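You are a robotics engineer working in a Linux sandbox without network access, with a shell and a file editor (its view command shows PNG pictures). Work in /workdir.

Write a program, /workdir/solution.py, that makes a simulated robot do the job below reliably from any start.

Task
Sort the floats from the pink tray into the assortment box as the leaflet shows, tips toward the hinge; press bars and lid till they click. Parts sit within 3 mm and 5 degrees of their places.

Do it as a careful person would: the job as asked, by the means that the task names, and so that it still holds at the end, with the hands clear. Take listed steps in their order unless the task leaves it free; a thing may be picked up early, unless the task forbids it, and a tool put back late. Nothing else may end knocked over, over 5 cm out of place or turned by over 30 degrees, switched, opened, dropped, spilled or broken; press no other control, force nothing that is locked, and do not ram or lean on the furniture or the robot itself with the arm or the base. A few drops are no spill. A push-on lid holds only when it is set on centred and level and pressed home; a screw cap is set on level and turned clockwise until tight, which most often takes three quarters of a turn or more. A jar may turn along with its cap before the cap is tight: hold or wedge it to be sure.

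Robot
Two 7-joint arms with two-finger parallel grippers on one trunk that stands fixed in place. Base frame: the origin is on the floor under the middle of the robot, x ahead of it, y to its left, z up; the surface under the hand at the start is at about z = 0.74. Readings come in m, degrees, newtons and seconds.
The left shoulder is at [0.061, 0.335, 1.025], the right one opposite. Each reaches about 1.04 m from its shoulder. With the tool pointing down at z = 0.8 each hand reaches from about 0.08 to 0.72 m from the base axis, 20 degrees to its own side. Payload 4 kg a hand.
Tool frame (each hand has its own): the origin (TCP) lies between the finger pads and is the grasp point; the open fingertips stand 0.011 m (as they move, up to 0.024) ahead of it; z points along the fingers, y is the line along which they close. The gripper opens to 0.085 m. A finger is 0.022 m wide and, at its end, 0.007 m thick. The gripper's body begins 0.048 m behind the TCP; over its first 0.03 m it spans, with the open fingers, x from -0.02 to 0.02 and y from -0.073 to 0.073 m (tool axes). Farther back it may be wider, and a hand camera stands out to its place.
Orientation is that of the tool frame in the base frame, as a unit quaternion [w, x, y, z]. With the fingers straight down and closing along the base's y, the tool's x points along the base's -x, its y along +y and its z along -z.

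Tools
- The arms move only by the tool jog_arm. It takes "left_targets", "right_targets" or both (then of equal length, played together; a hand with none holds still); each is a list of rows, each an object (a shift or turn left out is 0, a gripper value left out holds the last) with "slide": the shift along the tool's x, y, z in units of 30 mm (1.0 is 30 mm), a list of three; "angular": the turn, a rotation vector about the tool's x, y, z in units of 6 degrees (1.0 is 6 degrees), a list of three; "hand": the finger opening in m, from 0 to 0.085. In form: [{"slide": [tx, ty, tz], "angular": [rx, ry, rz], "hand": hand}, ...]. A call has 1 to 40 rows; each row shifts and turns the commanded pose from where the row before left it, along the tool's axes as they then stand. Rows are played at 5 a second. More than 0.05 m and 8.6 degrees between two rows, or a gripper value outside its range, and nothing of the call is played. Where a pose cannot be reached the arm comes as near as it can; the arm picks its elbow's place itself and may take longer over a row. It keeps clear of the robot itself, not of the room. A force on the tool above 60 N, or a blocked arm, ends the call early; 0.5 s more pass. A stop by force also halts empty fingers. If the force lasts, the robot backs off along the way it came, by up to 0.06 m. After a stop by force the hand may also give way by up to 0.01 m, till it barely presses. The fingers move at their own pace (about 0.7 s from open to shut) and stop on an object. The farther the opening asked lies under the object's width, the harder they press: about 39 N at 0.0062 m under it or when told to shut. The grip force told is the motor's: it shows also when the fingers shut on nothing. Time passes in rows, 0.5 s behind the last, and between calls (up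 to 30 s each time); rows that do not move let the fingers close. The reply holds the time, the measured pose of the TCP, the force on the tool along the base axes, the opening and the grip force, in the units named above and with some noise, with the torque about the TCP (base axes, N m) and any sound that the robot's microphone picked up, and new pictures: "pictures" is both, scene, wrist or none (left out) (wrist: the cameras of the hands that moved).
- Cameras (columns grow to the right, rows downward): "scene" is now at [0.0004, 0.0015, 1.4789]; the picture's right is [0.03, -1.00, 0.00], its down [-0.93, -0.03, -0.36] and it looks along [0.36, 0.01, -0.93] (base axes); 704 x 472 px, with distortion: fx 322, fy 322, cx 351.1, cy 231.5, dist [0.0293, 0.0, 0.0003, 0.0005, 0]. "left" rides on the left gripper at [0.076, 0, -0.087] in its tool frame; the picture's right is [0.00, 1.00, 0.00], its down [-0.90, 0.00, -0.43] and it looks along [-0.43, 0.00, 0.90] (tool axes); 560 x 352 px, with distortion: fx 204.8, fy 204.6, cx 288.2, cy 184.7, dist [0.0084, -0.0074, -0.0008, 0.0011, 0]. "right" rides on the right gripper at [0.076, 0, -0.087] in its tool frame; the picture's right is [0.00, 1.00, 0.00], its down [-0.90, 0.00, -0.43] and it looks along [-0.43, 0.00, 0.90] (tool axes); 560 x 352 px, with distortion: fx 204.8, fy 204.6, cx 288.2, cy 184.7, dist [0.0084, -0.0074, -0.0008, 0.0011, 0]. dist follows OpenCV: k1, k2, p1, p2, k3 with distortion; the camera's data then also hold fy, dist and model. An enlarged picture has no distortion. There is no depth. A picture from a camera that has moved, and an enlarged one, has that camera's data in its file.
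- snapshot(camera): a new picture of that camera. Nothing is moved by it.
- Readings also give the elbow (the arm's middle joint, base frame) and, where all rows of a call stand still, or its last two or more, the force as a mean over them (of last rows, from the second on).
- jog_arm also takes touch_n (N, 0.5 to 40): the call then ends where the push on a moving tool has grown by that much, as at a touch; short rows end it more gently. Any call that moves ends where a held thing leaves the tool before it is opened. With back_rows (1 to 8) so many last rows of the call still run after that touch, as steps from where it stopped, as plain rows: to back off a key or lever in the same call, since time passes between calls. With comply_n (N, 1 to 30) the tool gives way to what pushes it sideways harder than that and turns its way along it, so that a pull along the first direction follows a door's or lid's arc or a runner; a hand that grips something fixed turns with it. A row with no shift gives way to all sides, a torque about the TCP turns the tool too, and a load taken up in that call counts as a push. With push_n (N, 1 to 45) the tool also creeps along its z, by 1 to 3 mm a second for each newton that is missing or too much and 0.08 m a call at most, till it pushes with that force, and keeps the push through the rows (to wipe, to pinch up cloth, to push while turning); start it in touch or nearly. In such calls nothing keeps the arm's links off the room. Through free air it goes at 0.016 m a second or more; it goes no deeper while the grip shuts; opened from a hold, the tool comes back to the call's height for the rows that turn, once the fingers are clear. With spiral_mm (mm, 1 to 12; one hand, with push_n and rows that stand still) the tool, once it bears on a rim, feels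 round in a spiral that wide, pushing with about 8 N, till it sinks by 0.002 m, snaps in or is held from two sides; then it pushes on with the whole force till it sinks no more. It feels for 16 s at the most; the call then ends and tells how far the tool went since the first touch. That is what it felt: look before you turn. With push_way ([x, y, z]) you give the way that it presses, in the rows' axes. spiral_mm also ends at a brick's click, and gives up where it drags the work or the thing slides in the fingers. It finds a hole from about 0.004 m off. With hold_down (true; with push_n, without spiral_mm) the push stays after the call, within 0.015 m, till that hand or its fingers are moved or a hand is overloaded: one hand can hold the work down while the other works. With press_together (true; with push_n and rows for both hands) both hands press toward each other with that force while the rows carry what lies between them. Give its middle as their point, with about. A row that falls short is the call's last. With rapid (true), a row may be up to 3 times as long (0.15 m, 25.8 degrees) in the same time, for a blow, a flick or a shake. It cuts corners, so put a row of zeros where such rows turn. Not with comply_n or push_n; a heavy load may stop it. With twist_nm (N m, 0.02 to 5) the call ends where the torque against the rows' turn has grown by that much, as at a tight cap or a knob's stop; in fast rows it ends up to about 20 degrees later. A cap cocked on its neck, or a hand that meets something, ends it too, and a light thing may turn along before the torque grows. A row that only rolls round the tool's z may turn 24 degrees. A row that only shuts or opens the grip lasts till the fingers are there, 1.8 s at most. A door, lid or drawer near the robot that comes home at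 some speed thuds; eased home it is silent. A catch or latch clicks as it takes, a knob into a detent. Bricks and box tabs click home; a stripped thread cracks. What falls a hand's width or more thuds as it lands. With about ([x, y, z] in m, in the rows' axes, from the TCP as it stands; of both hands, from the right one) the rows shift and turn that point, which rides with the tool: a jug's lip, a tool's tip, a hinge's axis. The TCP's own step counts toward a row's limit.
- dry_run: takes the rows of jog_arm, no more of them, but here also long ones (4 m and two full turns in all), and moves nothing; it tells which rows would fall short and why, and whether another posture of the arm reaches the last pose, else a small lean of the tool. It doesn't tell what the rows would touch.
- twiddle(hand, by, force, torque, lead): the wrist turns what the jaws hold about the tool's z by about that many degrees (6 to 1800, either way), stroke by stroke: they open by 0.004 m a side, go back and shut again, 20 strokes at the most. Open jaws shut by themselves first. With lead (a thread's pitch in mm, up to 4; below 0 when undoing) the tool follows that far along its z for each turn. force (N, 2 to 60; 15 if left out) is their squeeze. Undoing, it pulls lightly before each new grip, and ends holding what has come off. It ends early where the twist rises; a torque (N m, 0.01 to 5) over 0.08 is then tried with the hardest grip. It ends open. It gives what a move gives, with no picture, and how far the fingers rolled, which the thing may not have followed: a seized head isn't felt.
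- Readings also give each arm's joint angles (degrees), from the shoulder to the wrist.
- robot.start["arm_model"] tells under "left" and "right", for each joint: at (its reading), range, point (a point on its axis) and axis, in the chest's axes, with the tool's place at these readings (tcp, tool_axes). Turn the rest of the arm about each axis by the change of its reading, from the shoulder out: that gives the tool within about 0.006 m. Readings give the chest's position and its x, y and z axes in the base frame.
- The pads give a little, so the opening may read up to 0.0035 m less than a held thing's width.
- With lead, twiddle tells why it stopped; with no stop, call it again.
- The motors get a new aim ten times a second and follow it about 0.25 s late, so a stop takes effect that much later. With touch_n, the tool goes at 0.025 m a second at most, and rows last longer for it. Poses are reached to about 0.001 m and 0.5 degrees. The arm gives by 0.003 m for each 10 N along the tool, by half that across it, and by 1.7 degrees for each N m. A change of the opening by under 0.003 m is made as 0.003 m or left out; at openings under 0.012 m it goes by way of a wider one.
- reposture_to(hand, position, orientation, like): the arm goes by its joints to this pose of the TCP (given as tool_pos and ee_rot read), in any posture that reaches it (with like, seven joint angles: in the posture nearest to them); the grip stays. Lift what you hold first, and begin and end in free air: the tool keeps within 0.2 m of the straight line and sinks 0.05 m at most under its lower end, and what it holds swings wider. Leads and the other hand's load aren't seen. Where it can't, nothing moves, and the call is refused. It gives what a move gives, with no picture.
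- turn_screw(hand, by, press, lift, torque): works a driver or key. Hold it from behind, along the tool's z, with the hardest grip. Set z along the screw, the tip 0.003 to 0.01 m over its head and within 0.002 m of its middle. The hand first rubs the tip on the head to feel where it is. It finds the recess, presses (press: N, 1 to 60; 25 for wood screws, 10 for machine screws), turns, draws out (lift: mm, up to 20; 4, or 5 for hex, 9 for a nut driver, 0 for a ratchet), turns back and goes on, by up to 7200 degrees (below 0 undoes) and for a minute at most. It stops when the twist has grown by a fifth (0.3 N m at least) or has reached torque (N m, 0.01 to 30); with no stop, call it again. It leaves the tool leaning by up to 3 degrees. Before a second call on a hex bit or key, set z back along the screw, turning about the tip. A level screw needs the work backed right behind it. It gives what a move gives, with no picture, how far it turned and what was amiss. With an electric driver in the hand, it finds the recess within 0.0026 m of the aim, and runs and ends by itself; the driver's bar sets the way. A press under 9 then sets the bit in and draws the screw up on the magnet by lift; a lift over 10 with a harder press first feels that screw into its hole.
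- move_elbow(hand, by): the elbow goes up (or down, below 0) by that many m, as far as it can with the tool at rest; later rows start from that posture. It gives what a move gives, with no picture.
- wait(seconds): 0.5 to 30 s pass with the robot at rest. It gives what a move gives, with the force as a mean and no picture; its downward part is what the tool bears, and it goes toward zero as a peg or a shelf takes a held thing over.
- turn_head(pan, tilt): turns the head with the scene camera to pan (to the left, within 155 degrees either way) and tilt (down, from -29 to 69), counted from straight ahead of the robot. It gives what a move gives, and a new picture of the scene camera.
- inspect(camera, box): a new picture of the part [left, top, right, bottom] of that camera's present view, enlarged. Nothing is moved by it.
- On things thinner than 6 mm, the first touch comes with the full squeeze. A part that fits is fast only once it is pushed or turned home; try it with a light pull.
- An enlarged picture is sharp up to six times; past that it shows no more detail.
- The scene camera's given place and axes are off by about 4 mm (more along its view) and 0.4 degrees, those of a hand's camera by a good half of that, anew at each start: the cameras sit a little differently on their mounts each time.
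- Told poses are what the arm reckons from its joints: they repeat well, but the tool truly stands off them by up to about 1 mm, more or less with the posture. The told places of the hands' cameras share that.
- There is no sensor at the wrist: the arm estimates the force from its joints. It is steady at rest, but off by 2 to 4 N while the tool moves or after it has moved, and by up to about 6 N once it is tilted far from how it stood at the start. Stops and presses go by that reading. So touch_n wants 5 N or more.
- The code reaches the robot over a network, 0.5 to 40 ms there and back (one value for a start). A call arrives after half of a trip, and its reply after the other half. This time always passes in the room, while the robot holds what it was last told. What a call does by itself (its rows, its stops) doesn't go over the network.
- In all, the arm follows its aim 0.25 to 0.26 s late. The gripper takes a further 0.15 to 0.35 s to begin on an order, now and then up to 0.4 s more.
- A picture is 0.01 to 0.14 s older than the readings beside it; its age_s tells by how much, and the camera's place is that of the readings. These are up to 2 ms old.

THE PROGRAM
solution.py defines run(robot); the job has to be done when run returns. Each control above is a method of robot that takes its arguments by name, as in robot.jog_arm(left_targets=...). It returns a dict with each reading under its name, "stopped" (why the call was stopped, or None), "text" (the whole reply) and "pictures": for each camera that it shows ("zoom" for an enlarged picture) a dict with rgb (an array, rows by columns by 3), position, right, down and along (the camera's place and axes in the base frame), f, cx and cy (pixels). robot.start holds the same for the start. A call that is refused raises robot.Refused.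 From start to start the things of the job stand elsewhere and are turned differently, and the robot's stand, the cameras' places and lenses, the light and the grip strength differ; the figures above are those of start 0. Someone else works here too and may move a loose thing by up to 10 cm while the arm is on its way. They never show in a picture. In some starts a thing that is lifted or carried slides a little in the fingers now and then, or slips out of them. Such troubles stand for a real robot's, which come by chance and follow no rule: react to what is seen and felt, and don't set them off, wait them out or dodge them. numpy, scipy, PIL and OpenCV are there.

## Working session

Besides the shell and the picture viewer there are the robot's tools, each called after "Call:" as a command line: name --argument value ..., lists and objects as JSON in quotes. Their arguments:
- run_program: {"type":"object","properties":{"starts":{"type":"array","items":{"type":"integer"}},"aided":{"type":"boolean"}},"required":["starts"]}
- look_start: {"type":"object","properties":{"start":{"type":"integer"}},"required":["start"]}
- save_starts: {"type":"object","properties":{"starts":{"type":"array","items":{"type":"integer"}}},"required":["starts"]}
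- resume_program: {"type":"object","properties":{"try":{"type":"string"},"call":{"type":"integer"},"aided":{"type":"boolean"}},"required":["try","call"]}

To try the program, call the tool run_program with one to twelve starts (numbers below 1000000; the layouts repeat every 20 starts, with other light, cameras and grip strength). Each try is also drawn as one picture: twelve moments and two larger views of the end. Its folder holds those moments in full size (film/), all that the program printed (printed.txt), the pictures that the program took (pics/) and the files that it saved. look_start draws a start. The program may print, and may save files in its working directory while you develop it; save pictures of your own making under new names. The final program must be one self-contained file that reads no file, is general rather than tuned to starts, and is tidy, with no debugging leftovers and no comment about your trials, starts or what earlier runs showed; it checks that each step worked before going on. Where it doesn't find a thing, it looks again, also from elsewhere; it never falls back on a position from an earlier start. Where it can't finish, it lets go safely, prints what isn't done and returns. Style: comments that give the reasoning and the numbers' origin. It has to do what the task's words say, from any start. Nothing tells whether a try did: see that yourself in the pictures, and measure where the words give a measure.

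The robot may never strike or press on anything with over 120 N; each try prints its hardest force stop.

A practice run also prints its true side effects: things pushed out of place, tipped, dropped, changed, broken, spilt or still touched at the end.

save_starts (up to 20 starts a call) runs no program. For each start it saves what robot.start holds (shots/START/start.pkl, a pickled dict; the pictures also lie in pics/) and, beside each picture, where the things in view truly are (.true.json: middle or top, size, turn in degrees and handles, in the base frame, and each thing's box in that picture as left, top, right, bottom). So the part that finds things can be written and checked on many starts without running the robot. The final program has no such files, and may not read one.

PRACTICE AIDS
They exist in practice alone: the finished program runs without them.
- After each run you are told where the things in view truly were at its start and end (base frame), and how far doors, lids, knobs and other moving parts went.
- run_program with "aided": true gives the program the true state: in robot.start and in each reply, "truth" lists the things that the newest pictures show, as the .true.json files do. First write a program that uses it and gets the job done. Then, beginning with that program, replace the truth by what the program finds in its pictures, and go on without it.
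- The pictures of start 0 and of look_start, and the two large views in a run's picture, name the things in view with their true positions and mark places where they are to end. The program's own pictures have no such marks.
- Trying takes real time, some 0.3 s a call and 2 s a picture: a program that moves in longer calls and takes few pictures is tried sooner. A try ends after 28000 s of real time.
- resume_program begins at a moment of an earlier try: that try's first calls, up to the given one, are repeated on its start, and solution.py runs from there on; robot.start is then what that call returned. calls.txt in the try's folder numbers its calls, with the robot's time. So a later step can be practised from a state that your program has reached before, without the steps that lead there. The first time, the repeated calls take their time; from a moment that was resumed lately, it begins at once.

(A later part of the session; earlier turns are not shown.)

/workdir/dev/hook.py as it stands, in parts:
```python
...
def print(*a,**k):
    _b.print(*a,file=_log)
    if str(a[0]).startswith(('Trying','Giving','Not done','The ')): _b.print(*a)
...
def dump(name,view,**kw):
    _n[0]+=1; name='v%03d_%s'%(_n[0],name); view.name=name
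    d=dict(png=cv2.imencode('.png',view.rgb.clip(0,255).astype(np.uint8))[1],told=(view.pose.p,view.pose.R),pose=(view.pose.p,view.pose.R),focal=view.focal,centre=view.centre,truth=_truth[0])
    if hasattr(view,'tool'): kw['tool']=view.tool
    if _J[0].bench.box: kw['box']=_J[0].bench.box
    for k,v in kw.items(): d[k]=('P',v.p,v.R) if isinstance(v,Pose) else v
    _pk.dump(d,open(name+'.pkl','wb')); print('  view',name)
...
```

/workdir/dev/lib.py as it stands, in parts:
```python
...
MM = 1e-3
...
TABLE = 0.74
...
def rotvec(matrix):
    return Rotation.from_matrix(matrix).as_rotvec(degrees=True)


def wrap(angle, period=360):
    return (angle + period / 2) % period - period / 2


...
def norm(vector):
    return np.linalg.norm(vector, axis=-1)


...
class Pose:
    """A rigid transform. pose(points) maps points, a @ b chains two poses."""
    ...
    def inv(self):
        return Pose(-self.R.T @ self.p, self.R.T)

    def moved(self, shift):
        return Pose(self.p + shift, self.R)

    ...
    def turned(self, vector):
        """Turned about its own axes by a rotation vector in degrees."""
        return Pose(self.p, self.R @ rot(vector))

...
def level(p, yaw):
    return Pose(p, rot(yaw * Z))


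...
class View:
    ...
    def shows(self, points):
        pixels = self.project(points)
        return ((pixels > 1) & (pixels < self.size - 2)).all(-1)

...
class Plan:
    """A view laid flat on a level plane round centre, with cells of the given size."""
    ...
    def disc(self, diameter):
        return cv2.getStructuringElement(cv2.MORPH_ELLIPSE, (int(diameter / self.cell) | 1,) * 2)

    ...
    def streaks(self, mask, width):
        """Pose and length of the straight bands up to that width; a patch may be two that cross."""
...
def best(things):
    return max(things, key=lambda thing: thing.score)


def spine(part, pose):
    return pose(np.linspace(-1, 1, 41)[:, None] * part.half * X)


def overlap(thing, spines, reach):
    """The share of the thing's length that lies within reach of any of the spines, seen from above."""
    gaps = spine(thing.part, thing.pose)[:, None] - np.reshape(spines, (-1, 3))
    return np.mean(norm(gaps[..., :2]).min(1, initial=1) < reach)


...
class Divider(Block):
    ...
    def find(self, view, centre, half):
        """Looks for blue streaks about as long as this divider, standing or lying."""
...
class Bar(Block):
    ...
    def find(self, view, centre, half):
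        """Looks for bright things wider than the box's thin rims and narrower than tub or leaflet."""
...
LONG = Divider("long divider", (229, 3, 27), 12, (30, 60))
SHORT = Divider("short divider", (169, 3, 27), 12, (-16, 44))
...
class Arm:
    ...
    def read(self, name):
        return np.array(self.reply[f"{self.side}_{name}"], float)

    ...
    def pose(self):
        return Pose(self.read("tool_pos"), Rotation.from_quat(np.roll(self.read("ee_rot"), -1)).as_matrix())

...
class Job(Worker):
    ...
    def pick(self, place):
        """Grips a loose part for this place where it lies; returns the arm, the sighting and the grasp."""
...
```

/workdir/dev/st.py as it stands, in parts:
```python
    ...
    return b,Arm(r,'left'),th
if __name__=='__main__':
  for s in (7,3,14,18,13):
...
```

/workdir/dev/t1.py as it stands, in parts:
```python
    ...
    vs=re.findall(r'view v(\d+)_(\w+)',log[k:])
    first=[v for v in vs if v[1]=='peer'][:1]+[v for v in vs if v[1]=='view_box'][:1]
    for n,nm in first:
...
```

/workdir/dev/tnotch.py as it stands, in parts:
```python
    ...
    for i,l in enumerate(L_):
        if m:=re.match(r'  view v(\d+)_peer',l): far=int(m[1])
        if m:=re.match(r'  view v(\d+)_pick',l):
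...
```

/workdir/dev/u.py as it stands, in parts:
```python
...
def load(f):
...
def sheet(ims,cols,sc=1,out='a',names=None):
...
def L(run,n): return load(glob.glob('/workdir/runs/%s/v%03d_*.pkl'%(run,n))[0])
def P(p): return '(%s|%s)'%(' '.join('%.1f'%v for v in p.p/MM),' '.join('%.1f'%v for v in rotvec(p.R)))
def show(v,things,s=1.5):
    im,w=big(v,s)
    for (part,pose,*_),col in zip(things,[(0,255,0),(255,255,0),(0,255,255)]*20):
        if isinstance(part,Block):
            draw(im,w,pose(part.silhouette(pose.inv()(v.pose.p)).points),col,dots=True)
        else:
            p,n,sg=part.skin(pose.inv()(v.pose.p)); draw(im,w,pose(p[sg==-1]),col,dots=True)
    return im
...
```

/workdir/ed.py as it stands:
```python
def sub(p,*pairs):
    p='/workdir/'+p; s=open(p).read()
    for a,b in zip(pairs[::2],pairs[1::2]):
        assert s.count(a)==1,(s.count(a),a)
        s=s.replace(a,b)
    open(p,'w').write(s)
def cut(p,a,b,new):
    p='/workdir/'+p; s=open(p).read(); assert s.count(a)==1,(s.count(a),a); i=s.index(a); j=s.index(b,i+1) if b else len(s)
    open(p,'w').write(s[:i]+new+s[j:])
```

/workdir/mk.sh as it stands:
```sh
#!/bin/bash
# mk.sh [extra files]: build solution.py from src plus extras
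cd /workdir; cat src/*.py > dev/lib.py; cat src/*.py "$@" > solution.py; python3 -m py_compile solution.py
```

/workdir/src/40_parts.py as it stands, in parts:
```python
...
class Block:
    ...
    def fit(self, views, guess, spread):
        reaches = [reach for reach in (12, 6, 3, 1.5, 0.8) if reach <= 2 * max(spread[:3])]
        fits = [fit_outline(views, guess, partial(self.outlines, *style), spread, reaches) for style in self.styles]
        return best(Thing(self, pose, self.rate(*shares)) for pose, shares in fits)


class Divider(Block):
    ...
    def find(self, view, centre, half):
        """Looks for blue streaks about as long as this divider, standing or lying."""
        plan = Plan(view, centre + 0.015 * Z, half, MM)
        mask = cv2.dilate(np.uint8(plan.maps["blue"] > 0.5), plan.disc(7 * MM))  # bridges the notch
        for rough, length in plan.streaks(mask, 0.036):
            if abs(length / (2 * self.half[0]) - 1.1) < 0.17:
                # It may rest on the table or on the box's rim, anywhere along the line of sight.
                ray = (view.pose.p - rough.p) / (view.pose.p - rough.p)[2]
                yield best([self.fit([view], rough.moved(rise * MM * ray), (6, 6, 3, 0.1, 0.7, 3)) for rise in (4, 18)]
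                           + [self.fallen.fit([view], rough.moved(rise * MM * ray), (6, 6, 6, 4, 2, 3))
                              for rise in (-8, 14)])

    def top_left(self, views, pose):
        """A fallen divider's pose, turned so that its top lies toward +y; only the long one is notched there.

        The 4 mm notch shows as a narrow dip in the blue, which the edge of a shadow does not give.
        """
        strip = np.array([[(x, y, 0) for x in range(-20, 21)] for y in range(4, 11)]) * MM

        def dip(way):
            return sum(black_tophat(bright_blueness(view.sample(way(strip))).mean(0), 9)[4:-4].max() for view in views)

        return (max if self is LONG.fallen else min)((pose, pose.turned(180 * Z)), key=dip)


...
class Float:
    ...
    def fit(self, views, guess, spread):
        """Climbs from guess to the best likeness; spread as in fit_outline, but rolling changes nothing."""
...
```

```bash
cd /workdir/dev && cat > mkset.py <<'E'
from u import *
out=[];seen=set()
for f in sorted(glob.glob('/workdir/runs/0[23]*/v*_*.pkl')):
    if not re.search(r'_(peer|view_box|scene)\.pkl',f): continue
    run=f.split('/')[-2]
    if run not in globals().setdefault('ok',{}): 
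        t=open(f'/workdir/runs/{run}/log.txt').read(); ok[run]=bool(re.search(r'DROP \w+ divider|divider has slipped',t))
    if not ok[run]: continue
    d=pickle.load(open(f,'rb'))
    if not d.get('truth') or 'box' not in d: continue
    v=None
    for q in d['truth']:
        if 'divider' not in q['name']: continue
        c=np.array(q['centre']); box=Pose(*d['box'][1:])
        if norm((c-box.p)[:2])<0.004 and c[2]<0.759: continue
        if abs(c[2]-0.761)<0.0015 and abs(wrap(q['yaw'],180))<5 and c[1]<box.p[1]-0.14: continue
        kind=re.search(r'v\d+_(\w+)\.pkl',f).group(1)
        v=v or load(f)
        part=LONG if 'long' in q['name'] else SHORT
        if not v.shows(level(c,q['yaw'])(np.array([[-1,0,0],[1,0,0]])*part.half[0]*.9)).all(): continue
        key=(run,q['name'],tuple(np.round(c/0.004)),kind,tuple(np.round(v.pose.p/0.05)))
        if key in seen: continue
        seen.add(key); out.append((f,q['name'],c,q['yaw'],kind))
pickle.dump(out,open('divset.pkl','wb')); print(len(out),Counter(o[4] for o in out), len({(o[0].split('/')[-2],o[1],tuple(np.round(o[2]/0.004))) for o in out}))
E
python3 mkset.py
cat > evd.py <<'E'
from u import *
from multiprocessing import Pool
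S=pickle.load(open('divset.pkl','rb'))
def one(a):
    f,name,c,yaw,kind=a; v=load(f); part=LONG if 'long' in name else SHORT
    t=time.time(); half=(0.17,0.17)
    found=[x for p in (LONG,SHORT) for x in p.find(v,np.array([*c[:2],TABLE]),half)]; t=time.time()-t
    near=[x for x in found if overlap(x,spine(part,level(c,yaw)),0.025)>0.6]
    own=[x for x in near if x.part.name==name]; other=[x.score for x in near if x.part.name!=name]
    b=best(own) if own else None
    return (b and b.score, b and (b.pose.p-c)/MM, b and not b.part.fallen, b and rotvec(level(c,b.pose.yaw).R.T@b.pose.R), max(other,default=0),t)
if __name__=='__main__':
    kinds=sys.argv[1].split(',')
    T=[s for s in S if s[4] in kinds]
    with Pool(2) as p: R=p.map(one,T)
    for k in kinds:
        rr=[(s,r) for s,r in zip(T,R) if s[4]==k]; lim={'peer':5,'view_box':12,'scene':25}[k]
        bad=[(s,r) for s,r in rr if r[0] is None or r[0]<0.5 or norm(r[1])>lim]
        print(k,len(rr),'bad',len(bad),'other>.5',sum(r[4]>.5 for s,r in rr),'median err %.1f'%np.median([norm(r[1]) for s,r in rr if r[0]]),'time %.1f'%np.mean([r[5] for s,r in rr]))
        if len(sys.argv)>2:
            for s,r in bad: print('  ',s[0][14:-4],s[1][:5],'z%.0f'%(s[2][2]/MM),r[0] and '%.2f %s %s %s'%(r[0],r[1].round(0),'*' if r[2] else ' ',r[3].round(0)),'%.2f'%r[4])
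E
python3 evd.py peer,view_box,scene; python3 evd.py peer 1
```

```text
316 Counter({'peer': 169, 'view_box': 80, 'scene': 67}) 104
peer 169 bad 35 other>.5 1 median err 1.3 time 0.2
view_box 80 bad 8 other>.5 0 median err 1.7 time 0.2
scene 67 bad 2 other>.5 0 median err 9.3 time 0.3
peer 169 bad 35 other>.5 1 median err 1.3 time 0.2
   027_start0/v061_peer long  z756 1.00 [-0.  3.  6.] * [-2. -1. -0.] 0.00
   027_start0/v070_peer long  z756 1.00 [-1.  3.  6.] * [-3. -1. -0.] 0.00
   027_start11/v063_peer long  z750 0.62 [ 2. -7. -0.]   [-0.  1.  0.] 0.00
   027_start11/v071_peer long  z741 0.47 [ 3. -4.  2.] * [-11.  -3.  -0.] 0.00
   027_start17/v015_peer long  z778 0.70 [-10.  -2.   1.]   [-0. -0. -0.] 0.00
   027_start17/v019_peer long  z761 None 0.86
   027_start8/v012_peer long  z772 None 0.00
   028_start0/v020_peer long  z772 0.98 [-1.  8. -1.]   [-0. -0. -0.] 0.00
   028_start17/v015_peer long  z778 0.72 [-10.  -1.   1.]   [-0. -0. -0.] 0.00
   028_start17/v050_peer short z771 None 0.00
   028_start17/v067_peer short z771 0.81 [  2.  -2. -11.] * [ 4.  5. -0.] 0.00
   028_start2/v102_peer short z1 None 0.00
   028_start2/v103_peer short z1 None 0.00
   028_start2/v104_peer short z1 None 0.00
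   028_start2/v105_peer short z1 None 0.00
   028_start2/v107_peer short z1 None 0.00
   028_start2/v108_peer short z1 None 0.00
   028_start2/v109_peer short z1 None 0.00
   028_start2/v110_peer short z1 None 0.00
   028_start2/v112_peer short z1 None 0.00
   028_start2/v122_peer short z1 None 0.00
   038_start205/v023_peer short z750 None 0.00
   038_start215/v012_peer long  z772 0.95 [-7.  0. -1.]   [-0. -0. -0.] 0.00
   038_start216/v024_peer short z772 0.77 [ 3. -2. -4.]   [-0.  0.  0.] 0.00
   039_start201/v026_peer short z753 None 0.00
   039_start201/v028_peer short z753 0.34 [25.  7. 17.]   [ 0.  0. -0.] 0.00
   039_start201/v034_peer short z753 0.85 [-10.   8. -26.] * [23.  3. -1.] 0.00
   039_start201/v035_peer short z753 None 0.00
   039_start201/v043_peer short z753 0.83 [ -1.   6. -15.] * [19.  1. -0.] 0.00
   039_start203/v015_peer long  z788 None 0.00
   039_start203/v022_peer long  z788 0.80 [-2.  1. -6.]   [ 0.  1. -0.] 0.00
   039_start203/v031_peer long  z788 None 0.00
   039_start204/v012_peer long  z766 0.78 [-10.   2. -16.] * [ 2. -4.  0.] 0.00
   039_start204/v024_peer long  z766 0.77 [-10.   3. -17.] * [ 1. -4.  0.] 0.00
   039_start211/v028_peer long  z746 0.74 [-1.  1.  5.] * [ 5.  1. -0.] 0.00
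```

```bash
cd /workdir && cp -r src old/src_2045 && cat ed.py && python3 - <<'E'
from ed import *
sub('src/40_parts.py','''            if abs(length / (2 * self.half[0]) - 1.1) < 0.17:
                # It may rest on the table or on the box's rim, anywhere along the line of sight.
                ray = (view.pose.p - rough.p) / (view.pose.p - rough.p)[2]
                yield best([self.fit([view], rough.moved(rise * MM * ray), (6, 6, 3, 0.1, 0.7, 3)) for rise in (4, 18)]
                           + [self.fallen.fit([view], rough.moved(rise * MM * ray), (6, 6, 6, 4, 2, 3))
                              for rise in (-8, 14)])
''','''            if abs(length / (2 * self.half[0]) - 1.15) < 0.22:
                # It may rest on the table, on the box's rim or as high as its apparent length tells.
                sight = view.pose.p - rough.p
                told = np.clip(sight[2] * (1 - 2 * self.half[0] / (length - 6 * MM)) / MM, -13, 45)
                ray = sight / sight[2] * MM
                yield best([self.fit([view], rough.moved(rise * ray), (6, 6, 3, 0.1, 0.7, 3)) for rise in (4, 18, told - 13)]
                           + [self.fallen.fit([view], rough.moved(rise * ray), (6, 6, 6, 4, 2, 3))
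                              for rise in (-8, 14, told)])
''')
E
./mk.sh; cd dev; python3 evd.py view_box,scene; python3 evd.py peer 1 | grep -v "z1 "
```

```text
def sub(p,*pairs):
    p='/workdir/'+p; s=open(p).read()
    for a,b in zip(pairs[::2],pairs[1::2]):
        assert s.count(a)==1,(s.count(a),a)
        s=s.replace(a,b)
    open(p,'w').write(s)
def cut(p,a,b,new):
    p='/workdir/'+p; s=open(p).read(); assert s.count(a)==1,(s.count(a),a); i=s.index(a); j=s.index(b,i+1) if b else len(s)
    open(p,'w').write(s[:i]+new+s[j:])
view_box 80 bad 6 other>.5 2 median err 1.7 time 0.3
scene 67 bad 3 other>.5 14 median err 9.0 time 0.3
peer 169 bad 34 other>.5 26 median err 1.3 time 0.3
   027_start0/v061_peer long  z756 1.00 [-0.  3.  6.] * [-2. -1. -0.] 0.00
   027_start0/v070_peer long  z756 1.00 [-1.  3.  6.] * [-3. -1. -0.] 0.00
   027_start11/v063_peer long  z750 0.62 [ 2. -7. -0.]   [-0.  1.  0.] 0.00
   027_start11/v068_peer long  z741 0.62 [  2. -12. -11.]   [-0. -0. -0.] 0.74
   027_start17/v015_peer long  z778 0.70 [-10.  -2.   1.]   [-0. -0. -0.] 0.00
   027_start17/v019_peer long  z761 None 0.86
   028_start0/v020_peer long  z772 0.98 [-1.  8. -1.]   [-0. -0. -0.] 0.00
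   028_start17/v015_peer long  z778 0.72 [-10.  -1.   1.]   [-0. -0. -0.] 0.00
   028_start17/v050_peer short z771 None 0.00
   028_start17/v067_peer short z771 0.82 [  2.  -2. -12.] * [ 4.  3. -0.] 0.00
   028_start2/v065_peer long  z756 0.83 [  5.  -2. -10.]   [-0. -0. -0.] 0.00
   038_start205/v023_peer short z750 None 0.00
   038_start215/v012_peer long  z772 0.95 [-7.  0. -1.]   [-0. -0. -0.] 0.00
   038_start216/v024_peer short z772 0.77 [ 3. -2. -4.]   [-0.  0.  0.] 0.00
   039_start201/v026_peer short z753 None 0.00
   039_start201/v028_peer short z753 0.34 [-6.  5. -7.] * [-1.  2.  0.] 0.00
   039_start201/v034_peer short z753 0.85 [-10.   8. -26.] * [23.  3. -1.] 0.00
   039_start201/v035_peer short z753 None 0.00
   039_start201/v043_peer short z753 0.83 [ -1.   6. -15.] * [19.  1. -0.] 0.00
   039_start203/v022_peer long  z788 0.81 [-2.  1. -6.]   [ 0.  1. -0.] 0.00
   039_start204/v012_peer long  z766 0.78 [-10.   2. -16.] * [ 2. -4.  0.] 0.00
   039_start204/v024_peer long  z766 0.77 [-10.   3. -17.] * [ 1. -4.  0.] 0.00
   039_start211/v028_peer long  z746 0.74 [-1.  1.  5.] * [ 5.  1. -0.] 0.00
   039_start213/v103_peer short z751 0.86 [-1.  2. -5.] * [-3. -0. -0.] 0.00
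```

```bash
cd /workdir/dev && cat > t2.py <<'E'
from u import *
S=pickle.load(open('divset.pkl','rb'))
want=sys.argv[1:]
ims=[];names=[]
for f,name,c,yaw,kind in S:
    if not any(w in f for w in want): continue
    v=load(f); part=LONG if 'long' in name else SHORT
    centre=np.array([*c[:2],TABLE])
    plan=Plan(v,centre+.015*Z,(.17,.17),MM); mask=cv2.dilate(np.uint8(plan.maps["blue"] > 0.5), plan.disc(7 * MM))
    print(f[14:-4],name,c,[(P(r),round(l/2/part.half[0],2)) for r,l in plan.streaks(mask,.036)])
    found=list(part.find(v,centre,(.17,.17)))
    im=show(v,found,1); sc=min(520/im.shape[1],400/im.shape[0])
    ims.append(cv2.resize(im,None,fx=sc,fy=sc,interpolation=cv2.INTER_AREA)); names.append(f[14:-4]+' '+name[:5])
sheet(ims,3,names=names)
E
python3 t2.py 027_start11/v063 027_start11/v068 027_start17/v015 027_start17/v019 028_start0/v020 028_start17/v050 028_start17/v067 038_start205/v023 038_start215/v012 039_start201/v034 039_start203/v022 039_start204/v012
```

```text
027_start11/v063_peer long divider [ 0.35 -0.07  0.75] [('(345.6 -67.8 755.0|-0.0 -0.0 -174.3)', np.float64(1.04)), ('(368.5 -138.8 755.0|-0.0 -0.0 -179.8)', np.float64(0.8))]
027_start11/v068_peer long divider [ 0.32 -0.06  0.74] [('(318.0 -62.0 755.0|-0.0 -0.0 -177.2)', np.float64(0.98)), ('(398.5 -146.1 755.0|0.0 0.0 180.0)', np.float64(0.66))]
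027_start17/v015_peer long divider [ 0.42 -0.04  0.78] [('(409.1 -57.0 755.0|-0.0 -0.0 -169.0)', np.float64(1.23))]
027_start17/v019_peer long divider [0.47 0.03 0.76] [('(480.2 0.8 755.0|0.0 0.0 114.0)', np.float64(0.83))]
028_start0/v020_peer long divider [0.38 0.1  0.77] [('(370.5 106.8 755.0|0.0 0.0 94.0)', np.float64(1.17))]
028_start17/v050_peer short divider [ 0.46 -0.03  0.77] [('(473.5 -21.4 755.0|-0.0 -0.0 -179.8)', np.float64(0.87)), ('(451.1 70.5 755.0|0.0 0.0 93.0)', np.float64(0.54))]
028_start17/v067_peer short divider [ 0.45 -0.03  0.77] [('(457.5 -32.6 755.0|0.0 0.0 176.2)', np.float64(1.05)), ('(452.5 31.1 755.0|0.0 0.0 92.8)', np.float64(1.29))]
038_start205/v023_peer short divider [0.47 0.04 0.75] [('(431.1 43.4 755.0|-0.0 -0.0 -90.9)', np.float64(1.49)), ('(470.2 17.5 755.0|-0.0 -0.0 -100.8)', np.float64(0.73))]
038_start215/v012_peer long divider [ 0.54 -0.01  0.77] [('(526.1 -17.0 755.0|0.0 0.0 164.9)', np.float64(1.17))]
039_start201/v034_peer short divider [ 0.51 -0.08  0.75] [('(504.9 -83.4 755.0|-0.0 -0.0 -173.4)', np.float64(1.08)), ('(492.2 -6.3 755.0|0.0 0.0 97.2)', np.float64(1.1))]
039_start203/v022_peer long divider [ 0.39 -0.07  0.79] [('(387.0 -63.0 755.0|0.0 0.0 -89.7)', np.float64(1.12)), ('(420.0 -133.4 755.0|0.0 0.0 180.0)', np.float64(0.79))]
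039_start204/v012_peer long divider [0.46 0.01 0.77] [('(453.9 10.5 755.0|0.0 0.0 121.1)', np.float64(1.14))]
```

View /workdir/pics/a.png

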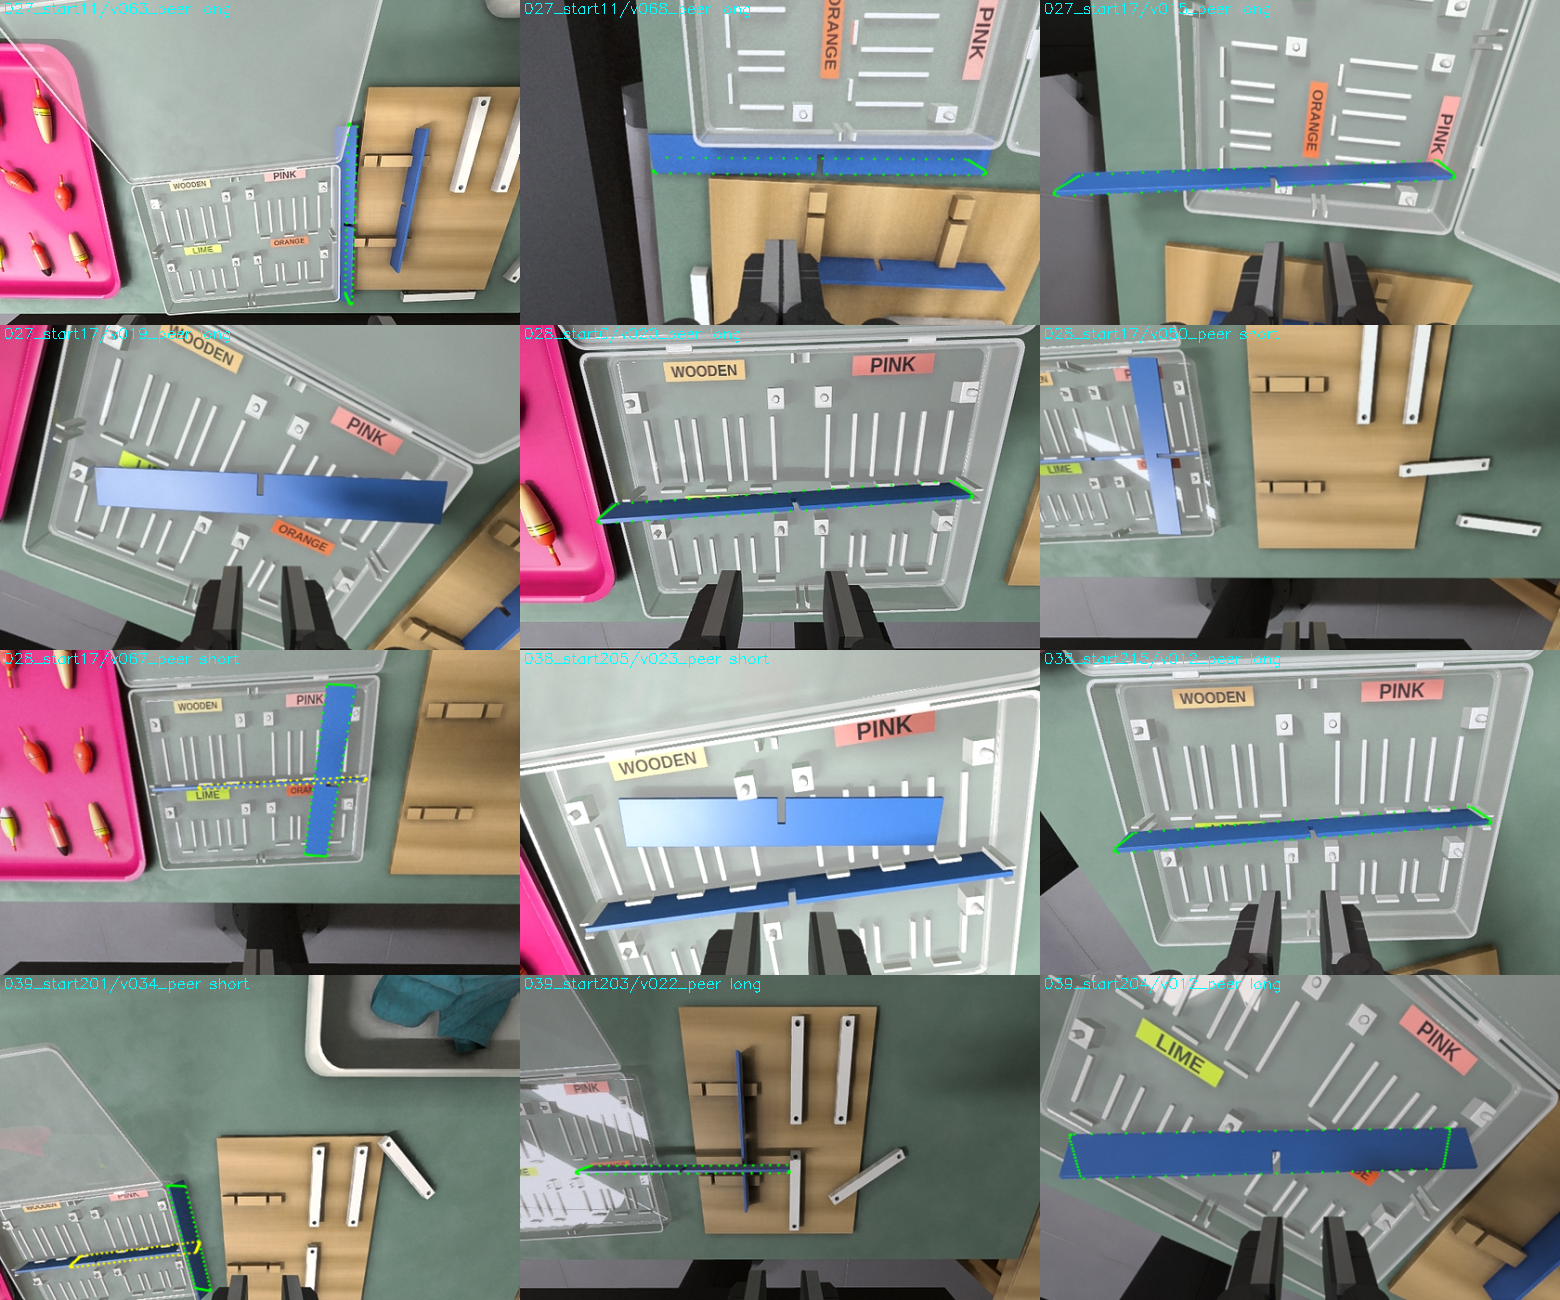

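```bash
cd /workdir/dev && cat > t3.py <<'E'
from u import *
v=L('039_start204',12); c=np.array([.463,.007,.766])
centre=np.array([*c[:2],TABLE])
plan=Plan(v,centre+.015*Z,(.17,.17),MM); mask=cv2.dilate(np.uint8(plan.maps["blue"] > 0.5), plan.disc(7 * MM))
ims=[]
for rough,length in plan.streaks(mask,.036):
    sight=v.pose.p-rough.p; ray=sight/sight[2]*MM
    for rise in (-8,14,21):
      for sp in ((6,6,6,4,2,3),(6,6,6,6,6,3)):
        for pitch in (0,10,-10):
            t=LONG.fallen.fit([v],rough.moved(rise*ray).turned(pitch*Y),sp)
            print(rise,sp,pitch,'%.2f'%t.score,(t.pose.p-c)/MM,rotvec(level(c,t.pose.yaw).R.T@t.pose.R))
            if t.score>.8 and len(ims)<2: ims.append(show(v,[t],1.3))
print([q for q in v.truth if 'long' in q['name']])
ims.append(show(v,[],1.3))
sheet(ims,1)
E
python3 t3.py
```

```text
-8 (6, 6, 6, 4, 2, 3) 0 0.78 [-10.1    2.13 -16.43] [ 1.6  -4.4   0.06]
-8 (6, 6, 6, 4, 2, 3) 10 0.70 [ -4.4   -4.8  -12.91] [-0.48 -1.81 -0.01]
-8 (6, 6, 6, 4, 2, 3) -10 0.76 [-10.8    5.08 -13.96] [ 0.37 -5.89  0.02]
-8 (6, 6, 6, 6, 6, 3) 0 0.77 [ -9.68   1.86 -15.77] [ 1.35 -4.32  0.05]
-8 (6, 6, 6, 6, 6, 3) 10 0.78 [ -3.48  -7.72 -14.69] [-0.34 -4.65 -0.01]
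-8 (6, 6, 6, 6, 6, 3) -10 0.76 [-11.96   6.33 -14.81] [ 1.69 -5.01  0.07]
14 (6, 6, 6, 4, 2, 3) 0 0.73 [-4.73  1.99 -3.84] [-9.11 -4.45 -0.35]
14 (6, 6, 6, 4, 2, 3) 10 0.65 [-1.39 -1.65 -2.85] [-3.9  -2.7  -0.09]
14 (6, 6, 6, 4, 2, 3) -10 0.77 [-3.74  1.55 -2.07] [-9.97 -5.98 -0.52]
14 (6, 6, 6, 6, 6, 3) 0 0.77 [-4.4   2.1  -2.96] [-10.    -4.87  -0.43]
14 (6, 6, 6, 6, 6, 3) 10 0.74 [ 0.59 -2.61  0.26] [-6.47 -4.23 -0.24]
14 (6, 6, 6, 6, 6, 3) -10 0.77 [-4.01  2.71 -1.08] [-10.85  -5.51  -0.52]
21 (6, 6, 6, 4, 2, 3) 0 0.76 [-4.43  2.51 -2.3 ] [-10.05  -5.24  -0.46]
21 (6, 6, 6, 4, 2, 3) 10 0.64 [-0.45 -1.88 -1.01] [-4.98 -2.83 -0.12]
21 (6, 6, 6, 4, 2, 3) -10 0.76 [-3.91  3.26 -0.04] [-11.5   -5.65  -0.57]
21 (6, 6, 6, 6, 6, 3) 0 0.74 [-3.49  3.13  0.8 ] [-12.18  -5.51  -0.59]
21 (6, 6, 6, 6, 6, 3) 10 0.71 [  9.66 -11.87  10.49] [-18.46  -4.13  -0.67]
21 (6, 6, 6, 6, 6, 3) -10 0.76 [-4.14  3.68  0.01] [-11.71  -5.24  -0.54]
[{'name': 'long divider', 'centre': [0.463, 0.007, 0.766], 'size': [0.229, 0.003, 0.027], 'yaw': 120.0, 'tilt': 39, 'foot_top_z': [0.747, 0.786]}]
```

```bash
cd /workdir/dev && cat > t4.py <<'E'
from u import *
S=pickle.load(open('divset.pkl','rb'))
seen={}
for f,name,c,yaw,kind in S:
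    key=(f.split('/')[-2],name[:5],tuple(np.round(c/0.004)))
    if key in seen or c[2]<.5: continue
    d=pickle.load(open(f,'rb')); q=[q for q in d['truth'] if q['name']==name][0]
    box=Pose(*d['box'][1:])
    seen[key]=(q.get('tilt',0),q.get('foot_top_z'),(box.inv()(c)/MM).round(),round(wrap(yaw-box.yaw,180)),f[-20:].split('/')[-1])
print(Counter(min(v[0],180-v[0])//10*10 for v in seen.values()))
for k,v in seen.items():
    if 13<v[0]<75 or v[0]>105: print(k[:2],v)
E
python3 t4.py
```

```text
Counter({80: 40, 90: 37, 0: 13, 70: 6, 10: 3, 30: 2, 40: 1, 20: 1})
('027_start11', 'long ') (48, [0.74, 0.76], array([130.,  11.,   7.]), 90, 'v060_scene.pkl')
('027_start17', 'long ') (174, [0.747, 0.777], array([10., 18., 19.]), 25, 'v025_view_box.pkl')
('028_start8', 'long ') (177, [0.752, 0.779], array([-1.,  0., 22.]), 0, 'v018_view_box.pkl')
('039_start201', 'short') (27, [0.74, 0.765], array([126.,   2.,  10.]), -90, 'v021_view_box.pkl')
('039_start204', 'long ') (39, [0.747, 0.786], array([ 15., -19.,  23.]), 34, 'v010_view_box.pkl')
('039_start204', 'long ') (39, [0.747, 0.786], array([ 16., -19.,  23.]), 34, 'v022_view_box.pkl')
('039_start211', 'long ') (106, [0.74, 0.752], array([140.,  31.,   3.]), 86, 'v013_scene.pkl')
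('039_start211', 'long ') (107, [0.74, 0.751], array([139., -25.,   3.]), 88, 'v049_peer.pkl')
('039_start211', 'long ') (107, [0.74, 0.751], array([138., -47.,   2.]), 88, 'v052_peer.pkl')
```

```bash
cd /workdir && python3 - <<E
import re
log=open('runs/039_start213/log.txt').read(); log=log[log.rfind('FORCED'):]
L=[re.sub(r' F \[.*\] j \[.*\]','',l)[:130] for l in log.split('\n') if re.search(r'grasp|dragplan|touch_n|push_n|Trying',l) or re.search(r'jog#\d+ . 1 ',l) or re.search(r'fit pick.*d \(-?0.0 ',l)]
print('\n'.join(L[8:80]))
E
```

```text
   jog#123 r 1  t242 [538.   -5.  813.8] y-1 w38.4 g0  
  grasp ('(56.0 0.0 22.8|180.0 0.0 0.0)', 39, True, np.float64(4.0))
  fit pick short divider* (500.0 -3.3 750.5|0.1 -1.0 178.4) 0.95 d (0.0 0.1 0.0|-0.0 0.0 0.0) err [-1.  -0.3 -0.5] 0
   jog#143 r 15 {'touch_n': 6} t285 [445.3  -2.5 774.2] y178 w38.4 g0 stopped in row 15 (right hand): touch 
   jog#144 r 1  t286 [445.   -2.5 776.7] y178 w38.4 g0  
   jog#145 r 1  t287 [445.   -2.6 776.6] y178 w30.4 g0  
   jog#146 r 7 {'touch_n': 6} t289 [445.2  -2.2 775. ] y178 w30.4 g0 stopped in row 5 (right hand): touch 
   jog#147 r 1  t290 [445.2  -2.2 775. ] y178 w23.6 g0  
   jog#148 r 1  t291 [445.2  -2.2 775.1] y178 w23.6 g0  
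   jog#149 r 1  t292 [445.3  -2.1 775.2] y178 w27.3 g0  
Trying again: the fingers have not caught the short divider.
   jog#152 r 1  t296 [444.9  -2.8 813.7] y178 w27.6 g0  
  grasp ('(-56.0 -0.0 22.8|0.0 180.0 0.0)', 39, True, np.float64(5.0))
  fit pick short divider* (500.6 -4.6 750.0|-0.7 2.4 -179.4) 0.98 d (-0.0 -0.0 0.0|-0.0 -0.0 0.0) err [-0.4  0.4 -1. ] -0
   jog#178 r 15 {'touch_n': 6} t350 [556.7  -4.2 774. ] y0 w39.7 g1 stopped in row 15 (right hand): touch 
   jog#179 r 1  t351 [556.9  -4.2 776. ] y0 w39.7 g0  
   jog#180 r 1  t352 [556.   -4.5 775.9] y0 w30.4 g0  
   jog#181 r 8 {'touch_n': 6} t353 [556.   -4.3 775.1] y0 w30.4 g0 stopped in row 4 (right hand): touch 
   jog#182 r 1  t354 [556.1  -4.1 775.6] y0 w23.6 g0  
   jog#183 r 1  t355 [556.1  -3.9 775.7] y0 w23.6 g0  
   jog#184 r 1  t356 [556.   -3.8 775.3] y0 w27.6 g0  
Trying again: the fingers have not caught the short divider.
   jog#186 r 1  t358 [557.   -4.5 814.1] y0 w27.6 g0  
  grasp ('(74.0 0.0 22.8|180.0 0.0 0.0)', 33, True, np.float64(9.8))
  fit pick short divider* (500.2 -4.9 750.4|-0.2 -1.3 179.5) 0.92 d (0.0 0.1 0.0|-0.0 -0.0 0.0) err [-0.8  0.1 -0.6] -0
   jog#217 r 15 {'touch_n': 6} t420 [426.6  -4.1 775. ] y179 w33.5 g0 stopped in row 14 (right hand): touch 
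   jog#218 r 1  t420 [426.7  -4.3 777.5] y179 w33.5 g0  
   jog#219 r 1  t422 [427.   -4.6 776.4] y179 w30.4 g0  
   jog#220 r 8 {'touch_n': 6} t423 [427.   -4.3 775.2] y179 w30.4 g0 stopped in row 5 (right hand): touch 
   jog#221 r 1  t424 [427.   -4.2 775.6] y179 w23.6 g0  
   jog#222 r 1  t425 [427.   -4.2 775.6] y179 w23.6 g0  
   jog#223 r 1  t426 [427.   -4.2 775.6] y179 w27.6 g0  
Trying again: the fingers have not caught the short divider.
   jog#226 r 1  t431 [426.9  -4.3 814.3] y179 w27.6 g0  
  grasp ('(-38.0 -0.0 22.8|0.0 180.0 0.0)', 39, True, np.float64(1.8))
  fit pick short divider* (489.7 -8.1 751.5|-0.3 10.4 179.0) 0.97 d (-0.0 -0.0 0.0|-0.0 0.0 0.2) err [-0.3 -0.1 -0.5] 0
   jog#258 r 15 {'touch_n': 6} t491 [528.2  -7.3 767.9] y-1 w39.7 g0  
   jog#259 r 1  t493 [528.1  -7.1 768.3] y-1 w34.7 g32  
   jog#260 r 1  t494 [528.1  -7.3 768.3] y-1 w34.7 g32  
   jog#261 r 1  t495 [528.3  -7.5 768.2] y-1 w38.7 g0  
Trying again: the fingers have not caught the short divider.
   jog#263 r 1  t497 [527.5  -1.9 813.8] y-1 w38.7 g0  
  grasp ('(38.0 0.0 22.8|180.0 0.0 0.0)', 30, True, np.float64(2.7))
   jog#297 r 15 {'touch_n': 6} t562 [449.8 -11.4 775. ] y180 w30.1 g0 stopped in row 15 (right hand): touch 
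   jog#298 r 1  t563 [450.1 -11.2 777.1] y180 w30.1 g0  
   jog#299 r 1  t563 [450.1 -11.1 777. ] y180 w30.1 g0  
   jog#300 r 7 {'touch_n': 6} t565 [450.  -10.9 775.1] y180 w30.1 g0 stopped in row 5 (right hand): touch 
   jog#301 r 1  t566 [450.2 -11.1 775.4] y180 w23.9 g0  
   jog#302 r 1  t567 [450.1 -11.  775.4] y180 w23.9 g0  
   jog#303 r 1  t568 [449.9 -10.9 775.2] y180 w27.9 g0  
Trying again: the fingers have not caught the short divider.
   jog#306 r 1  t572 [449.7 -10.8 814. ] y180 w27.9 g0  
  grasp ('(-56.0 -0.0 22.8|0.0 180.0 0.0)', 39, True, np.float64(5.0))
  fit pick short divider* (489.5 -10.7 750.0|-0.4 -0.0 178.4) 1.00 d (0.0 0.2 0.0|0.0 0.0 0.1) err [-0.5  0.3 -1. ] 0
   jog#328 r 15 {'touch_n': 6} t622 [545.3 -11.5 766.5] y-1 w38.7 g0  
   jog#329 r 1  t623 [545.3 -11.4 766.6] y-1 w34.1 g30  
   jog#330 r 1  t624 [545.3 -11.4 766.6] y-1 w34.1 g30  
   jog#331 r 1  t625 [545.3 -11.3 766.6] y-1 w38.1 g0  
Trying again: the fingers have not caught the short divider.
   jog#333 r 1  t628 [544.4 -11.1 813.6] y-1 w38.1 g0  
  grasp ('(-74.0 -0.0 22.8|0.0 180.0 0.0)', 39, True, np.float64(9.0))
   jog#371 r 14 {'touch_n': 6} t692 [563.4 -11.7 765.8] y-1 w38.4 g0  
   jog#372 r 1  t693 [563.7 -12.  766.1] y-1 w34.1 g32  
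   jog#373 r 1  t694 [563.6 -12.  766.1] y-1 w34.1 g31  
   jog#374 r 1  t695 [563.6 -12.2 766. ] y-1 w38.4 g0  
Trying again: the fingers have not caught the short divider.
   jog#376 r 1  t698 [563.3 -12.4 814.3] y-1 w38.4 g0  
  grasp ('(56.0 0.0 22.8|180.0 0.0 0.0)', 33, True, np.float64(5.8))
  fit pick short divider* (489.0 -12.0 750.6|-0.6 -3.9 178.6) 0.91 d (-0.0 0.1 -0.0|0.0 0.0 0.1) err [ 0.   0.  -0.4] -0
   jog#418 r 15 {'touch_n': 6} t767 [432.8 -10.2 775. ] y179 w33.2 g0 stopped in row 14 (right hand): touch 
   jog#419 r 1  t768 [432.8 -10.6 777.2] y179 w33.5 g0  
   jog#420 r 1  t769 [432.8 -10.5 777.3] y179 w30.4 g0  
```

```bash
cd /workdir && python3 - <<'E'
from ed import *
cut('src/40_parts.py','''        """Looks for blue streaks about as long''','''    def top_left''','''        """Looks for blue streaks about as long as this divider; one that lies high looks longer."""
        plan = Plan(view, centre + 0.015 * Z, half, MM)
        mask = cv2.dilate(np.uint8(plan.maps["blue"] > 0.5), plan.disc(7 * MM))  # bridges the notch
        for rough, length in plan.streaks(mask, 0.036):
            if 0.93 < length / (2 * self.half[0]) < (1.4 if self is LONG else 1.27):
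                yield best(self.attitudes(view, rough))

    def attitudes(self, view, rough):
        """Fits standing, lying and leaning, at heights from the table to the box's rim along the line of sight."""
        ray = MM * (view.pose.p - rough.p) / (view.pose.p - rough.p)[2]
        for rise in (4, 18, 32):
            yield self.fit([view], rough.moved(rise * ray), (6, 6, 3, 0.1, 0.7, 3))
        for rise in (-8, 14):
            yield self.fallen.fit([view], rough.moved(rise * ray), (6, 6, 6, 4, 2, 3))
        # Leaning is rare and can mimic the others, so it has to fit clearly better.
        for rise, roll in product((0, 14), (-35, 35)):
            thing = self.fit([view], rough.moved(rise * ray).turned(roll * X), (6, 6, 6, 4, 2, 3))
            yield thing._replace(score=0.85 * thing.score)

''')
E
./mk.sh; cd dev; sed -i 's/T=\[s for s in S if s\[4\] in kinds\]/T=[s for s in S if s[4] in kinds and s[2][2]>.5]/' evd.py; python3 evd.py view_box,scene; python3 evd.py peer 1
```

```text
view_box 80 bad 6 other>.5 0 median err 1.7 time 0.4
scene 67 bad 2 other>.5 0 median err 9.0 time 0.4
peer 159 bad 16 other>.5 1 median err 1.3 time 0.4
   027_start0/v061_peer long  z756 1.00 [-0.  3.  6.] * [-2. -1. -0.] 0.00
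   027_start0/v070_peer long  z756 1.00 [-1.  3.  6.] * [-3. -1. -0.] 0.00
   027_start11/v068_peer long  z741 0.61 [ 7. -3.  6.]   [51. -3.  1.] 0.00
   027_start11/v071_peer long  z741 0.57 [ 5. -5.  3.]   [50. -1.  0.] 0.00
   027_start17/v019_peer long  z761 None 0.86
   028_start0/v020_peer long  z772 0.98 [-1.  8. -1.]   [-0. -0. -0.] 0.00
   028_start17/v015_peer long  z778 0.72 [-10.  -1.   1.]   [-0. -0. -0.] 0.00
   028_start17/v050_peer short z771 None 0.00
   028_start17/v067_peer short z771 0.81 [  2.  -2. -11.] * [ 4.  5. -0.] 0.00
   038_start205/v023_peer short z750 None 0.00
   038_start215/v012_peer long  z772 0.95 [-7.  0. -1.]   [-0. -0. -0.] 0.00
   039_start201/v026_peer short z753 None 0.00
   039_start201/v034_peer short z753 0.85 [-10.   8. -26.] * [23.  3. -1.] 0.00
   039_start201/v035_peer short z753 None 0.00
   039_start203/v022_peer long  z788 0.80 [-2.  1. -6.]   [ 0.  1. -0.] 0.00
   039_start211/v028_peer long  z746 0.74 [-1.  1.  5.] * [ 5.  1. -0.] 0.00
```

```bash
cd /workdir && for t in 0.22 0.17; do sed -i -E "s/\"blue\": band\(224, 16, [0-9.]+\)/\"blue\": band(224, 16, $t)/" src/35_colour.py; ./mk.sh; cd dev; echo "== $t"; python3 evd.py view_box,scene; python3 evd.py peer 1 | cut -c1-90; cd ..; done
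```

```text
== 0.22
view_box 80 bad 6 other>.5 0 median err 1.7 time 0.4
scene 67 bad 2 other>.5 0 median err 9.1 time 0.4
peer 159 bad 16 other>.5 0 median err 1.3 time 0.4
   027_start0/v036_peer long  z756 0.97 [-1.  2.  6.] * [-3. -2. -0.] 0.00
   027_start0/v053_peer long  z756 1.00 [0. 2. 5.] * [-2. -2. -0.] 0.00
   027_start11/v044_peer long  z758 0.98 [2. 1. 5.] * [ 5.  1. -0.] 0.00
   027_start11/v052_peer long  z758 1.00 [1. 2. 8.] * [-1.  3.  0.] 0.00
   027_start11/v068_peer long  z741 0.60 [ 7. -3.  6.]   [51. -3.  1.] 0.00
   027_start11/v071_peer long  z741 0.57 [ 5. -5.  3.]   [49. -1.  0.] 0.00
   028_start0/v020_peer long  z772 0.98 [-1.  8. -1.]   [-0. -0. -0.] 0.00
   028_start17/v015_peer long  z778 0.72 [-10.  -1.   1.]   [-0. -0. -0.] 0.00
   028_start17/v067_peer short z771 0.84 [  2.  -2. -10.] * [ 5.  5. -0.] 0.00
   038_start215/v012_peer long  z772 0.94 [-7.  0. -1.]   [-0. -0. -0.] 0.00
   039_start201/v026_peer short z753 None 0.00
   039_start201/v028_peer short z753 0.61 [-2. -4. -3.]   [20.  2. -0.] 0.00
   039_start201/v034_peer short z753 0.85 [-10.   8. -27.] * [23.  3. -1.] 0.00
   039_start201/v035_peer short z753 None 0.00
   039_start203/v022_peer long  z788 0.80 [-2.  1. -6.]   [-0. -1. -0.] 0.00
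   039_start211/v028_peer long  z746 0.73 [-1.  1.  6.] * [ 4.  1. -0.] 0.00
== 0.17
view_box 80 bad 6 other>.5 0 median err 1.7 time 0.4
scene 67 bad 3 other>.5 0 median err 8.6 time 0.4
peer 159 bad 17 other>.5 1 median err 1.3 time 0.4
   027_start0/v070_peer long  z756 1.00 [-1.  2.  5.] * [-2. -1. -0.] 0.00
   027_start11/v044_peer long  z758 0.98 [2. 1. 5.] * [ 5.  1. -0.] 0.00
   027_start11/v052_peer long  z758 1.00 [1. 2. 9.] * [-1.  3.  0.] 0.00
   027_start11/v063_peer long  z750 0.66 [ 1. -6. -7.]   [50.  0. -0.] 0.00
   027_start11/v068_peer long  z741 0.60 [ 7. -3.  7.]   [51. -3.  1.] 0.00
   027_start11/v071_peer long  z741 0.57 [ 5. -5.  3.]   [50. -1.  0.] 0.00
   028_start0/v020_peer long  z772 0.97 [-1.  8. -1.]   [-0. -0. -0.] 0.00
   028_start17/v015_peer long  z778 0.72 [-10.  -1.   1.]   [-0. -0. -0.] 0.00
   028_start17/v067_peer short z771 0.89 [  2.  -2. -11.] * [ 5.  6. -0.] 0.00
   038_start205/v023_peer short z750 None 0.00
   038_start205/v027_peer short z750 None 0.69
   038_start215/v012_peer long  z772 0.95 [-7.  0. -1.]   [-0. -0. -0.] 0.00
   039_start201/v026_peer short z753 None 0.00
   039_start201/v028_peer short z753 0.55 [-2. -4. -3.]   [21.  2. -0.] 0.00
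   039_start201/v034_peer short z753 0.83 [-10.   8. -26.] * [23.  3. -1.] 0.00
   039_start201/v035_peer short z753 None 0.00
   039_start211/v028_peer long  z746 0.74 [-1.  3. 11.] * [ 3.  4. -0.] 0.00
```

```bash
cd /workdir && sed -i -E "s/\"blue\": band\(224, 16, [0-9.]+\)/\"blue\": band(224, 16, 0.22)/" src/35_colour.py && ./mk.sh && cd dev && cat > evp.py <<'E'
from u import *
from multiprocessing import Pool
import os
S=[s for s in pickle.load(open('divset.pkl','rb')) if s[4]=='peer' and s[2][2]>.5]
def nxt(f):
    n=int(re.search(r'v(\d+)_peer',f).group(1)); g=re.sub(r'v\d+_peer','v%03d_pick'%(n+1),f); return g if os.path.exists(g) else None
S=[s for s in S if nxt(s[0])]
V=[(2,2,2,.2,3,3),(2,2,5,.2,3,3),(3,3,6,.2,3,3),(2,2,5,2,3,3),(6,3,6,2,3,3)]
def one(a):
    f,name,c,yaw,kind=a; far=load(f); near=load(nxt(f)); part=LONG if 'long' in name else SHORT
    own=[x for x in part.find(far,np.array([*c[:2],TABLE]),(.17,.17)) if overlap(x,spine(part,level(c,yaw)),0.025)>0.6]
    if not own or not near.shows(c): return None
    t=best(own); out=[]
    for sp in V:
        pose=t.part.fit([far,near],t.pose,sp).pose; r=t.part.fit([near],pose,(0.5,1,0,0,0,1))
        out.append((r.score,*(level(c,yaw).inv()(r.pose.p)/MM),np.degrees(np.arcsin(r.pose.R[2,1]))))
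    return np.array(out),t.part.flat
if __name__=='__main__':
    with Pool(2) as p: R=p.map(one,S)
    ok=[(s,r) for s,r in zip(S,R) if r is not None]; A=np.array([r[0] for s,r in ok]); print(len(A))
    for k,sp in enumerate(V):
        a=A[:,k]; print(sp,'low',(a[:,0]<.425).sum(),'z>2.5',(abs(a[:,3])>2.5).sum(),'y>1.5',(abs(a[:,2])>1.5).sum(),'x>4',(abs(a[:,1])>4).sum(),'mean score %.3f'%a[:,0].mean())
    for s,(r,fl) in ok:
        if (r[:,0]<.5).any() or (abs(r[:,3])>3).any(): print(s[0][14:-9],'*' if fl else ' ',' | '.join('%.2f %.0f %.0f %.0f r%.0f'%tuple(x) for x in r))
E
python3 evp.py
```

```text
99
(2, 2, 2, 0.2, 3, 3) low 1 z>2.5 2 y>1.5 1 x>4 0 mean score 0.921
(2, 2, 5, 0.2, 3, 3) low 1 z>2.5 3 y>1.5 1 x>4 0 mean score 0.925
(3, 3, 6, 0.2, 3, 3) low 1 z>2.5 3 y>1.5 1 x>4 0 mean score 0.923
(2, 2, 5, 2, 3, 3) low 1 z>2.5 3 y>1.5 1 x>4 0 mean score 0.924
(6, 3, 6, 2, 3, 3) low 1 z>2.5 4 y>1.5 2 x>4 0 mean score 0.922
027_start11/v071   0.37 3 -3 0 r49 | 0.40 -2 2 6 r49 | 0.38 -0 -2 11 r49 | 0.38 -0 -3 11 r48 | 0.38 -0 -2 11 r48
039_start202/v022 * 0.86 -1 -1 1 r-12 | 0.86 -1 -1 1 r-12 | 0.86 -1 -1 1 r-12 | 0.98 -1 -1 2 r-3 | 0.63 -1 -2 4 r-17
```

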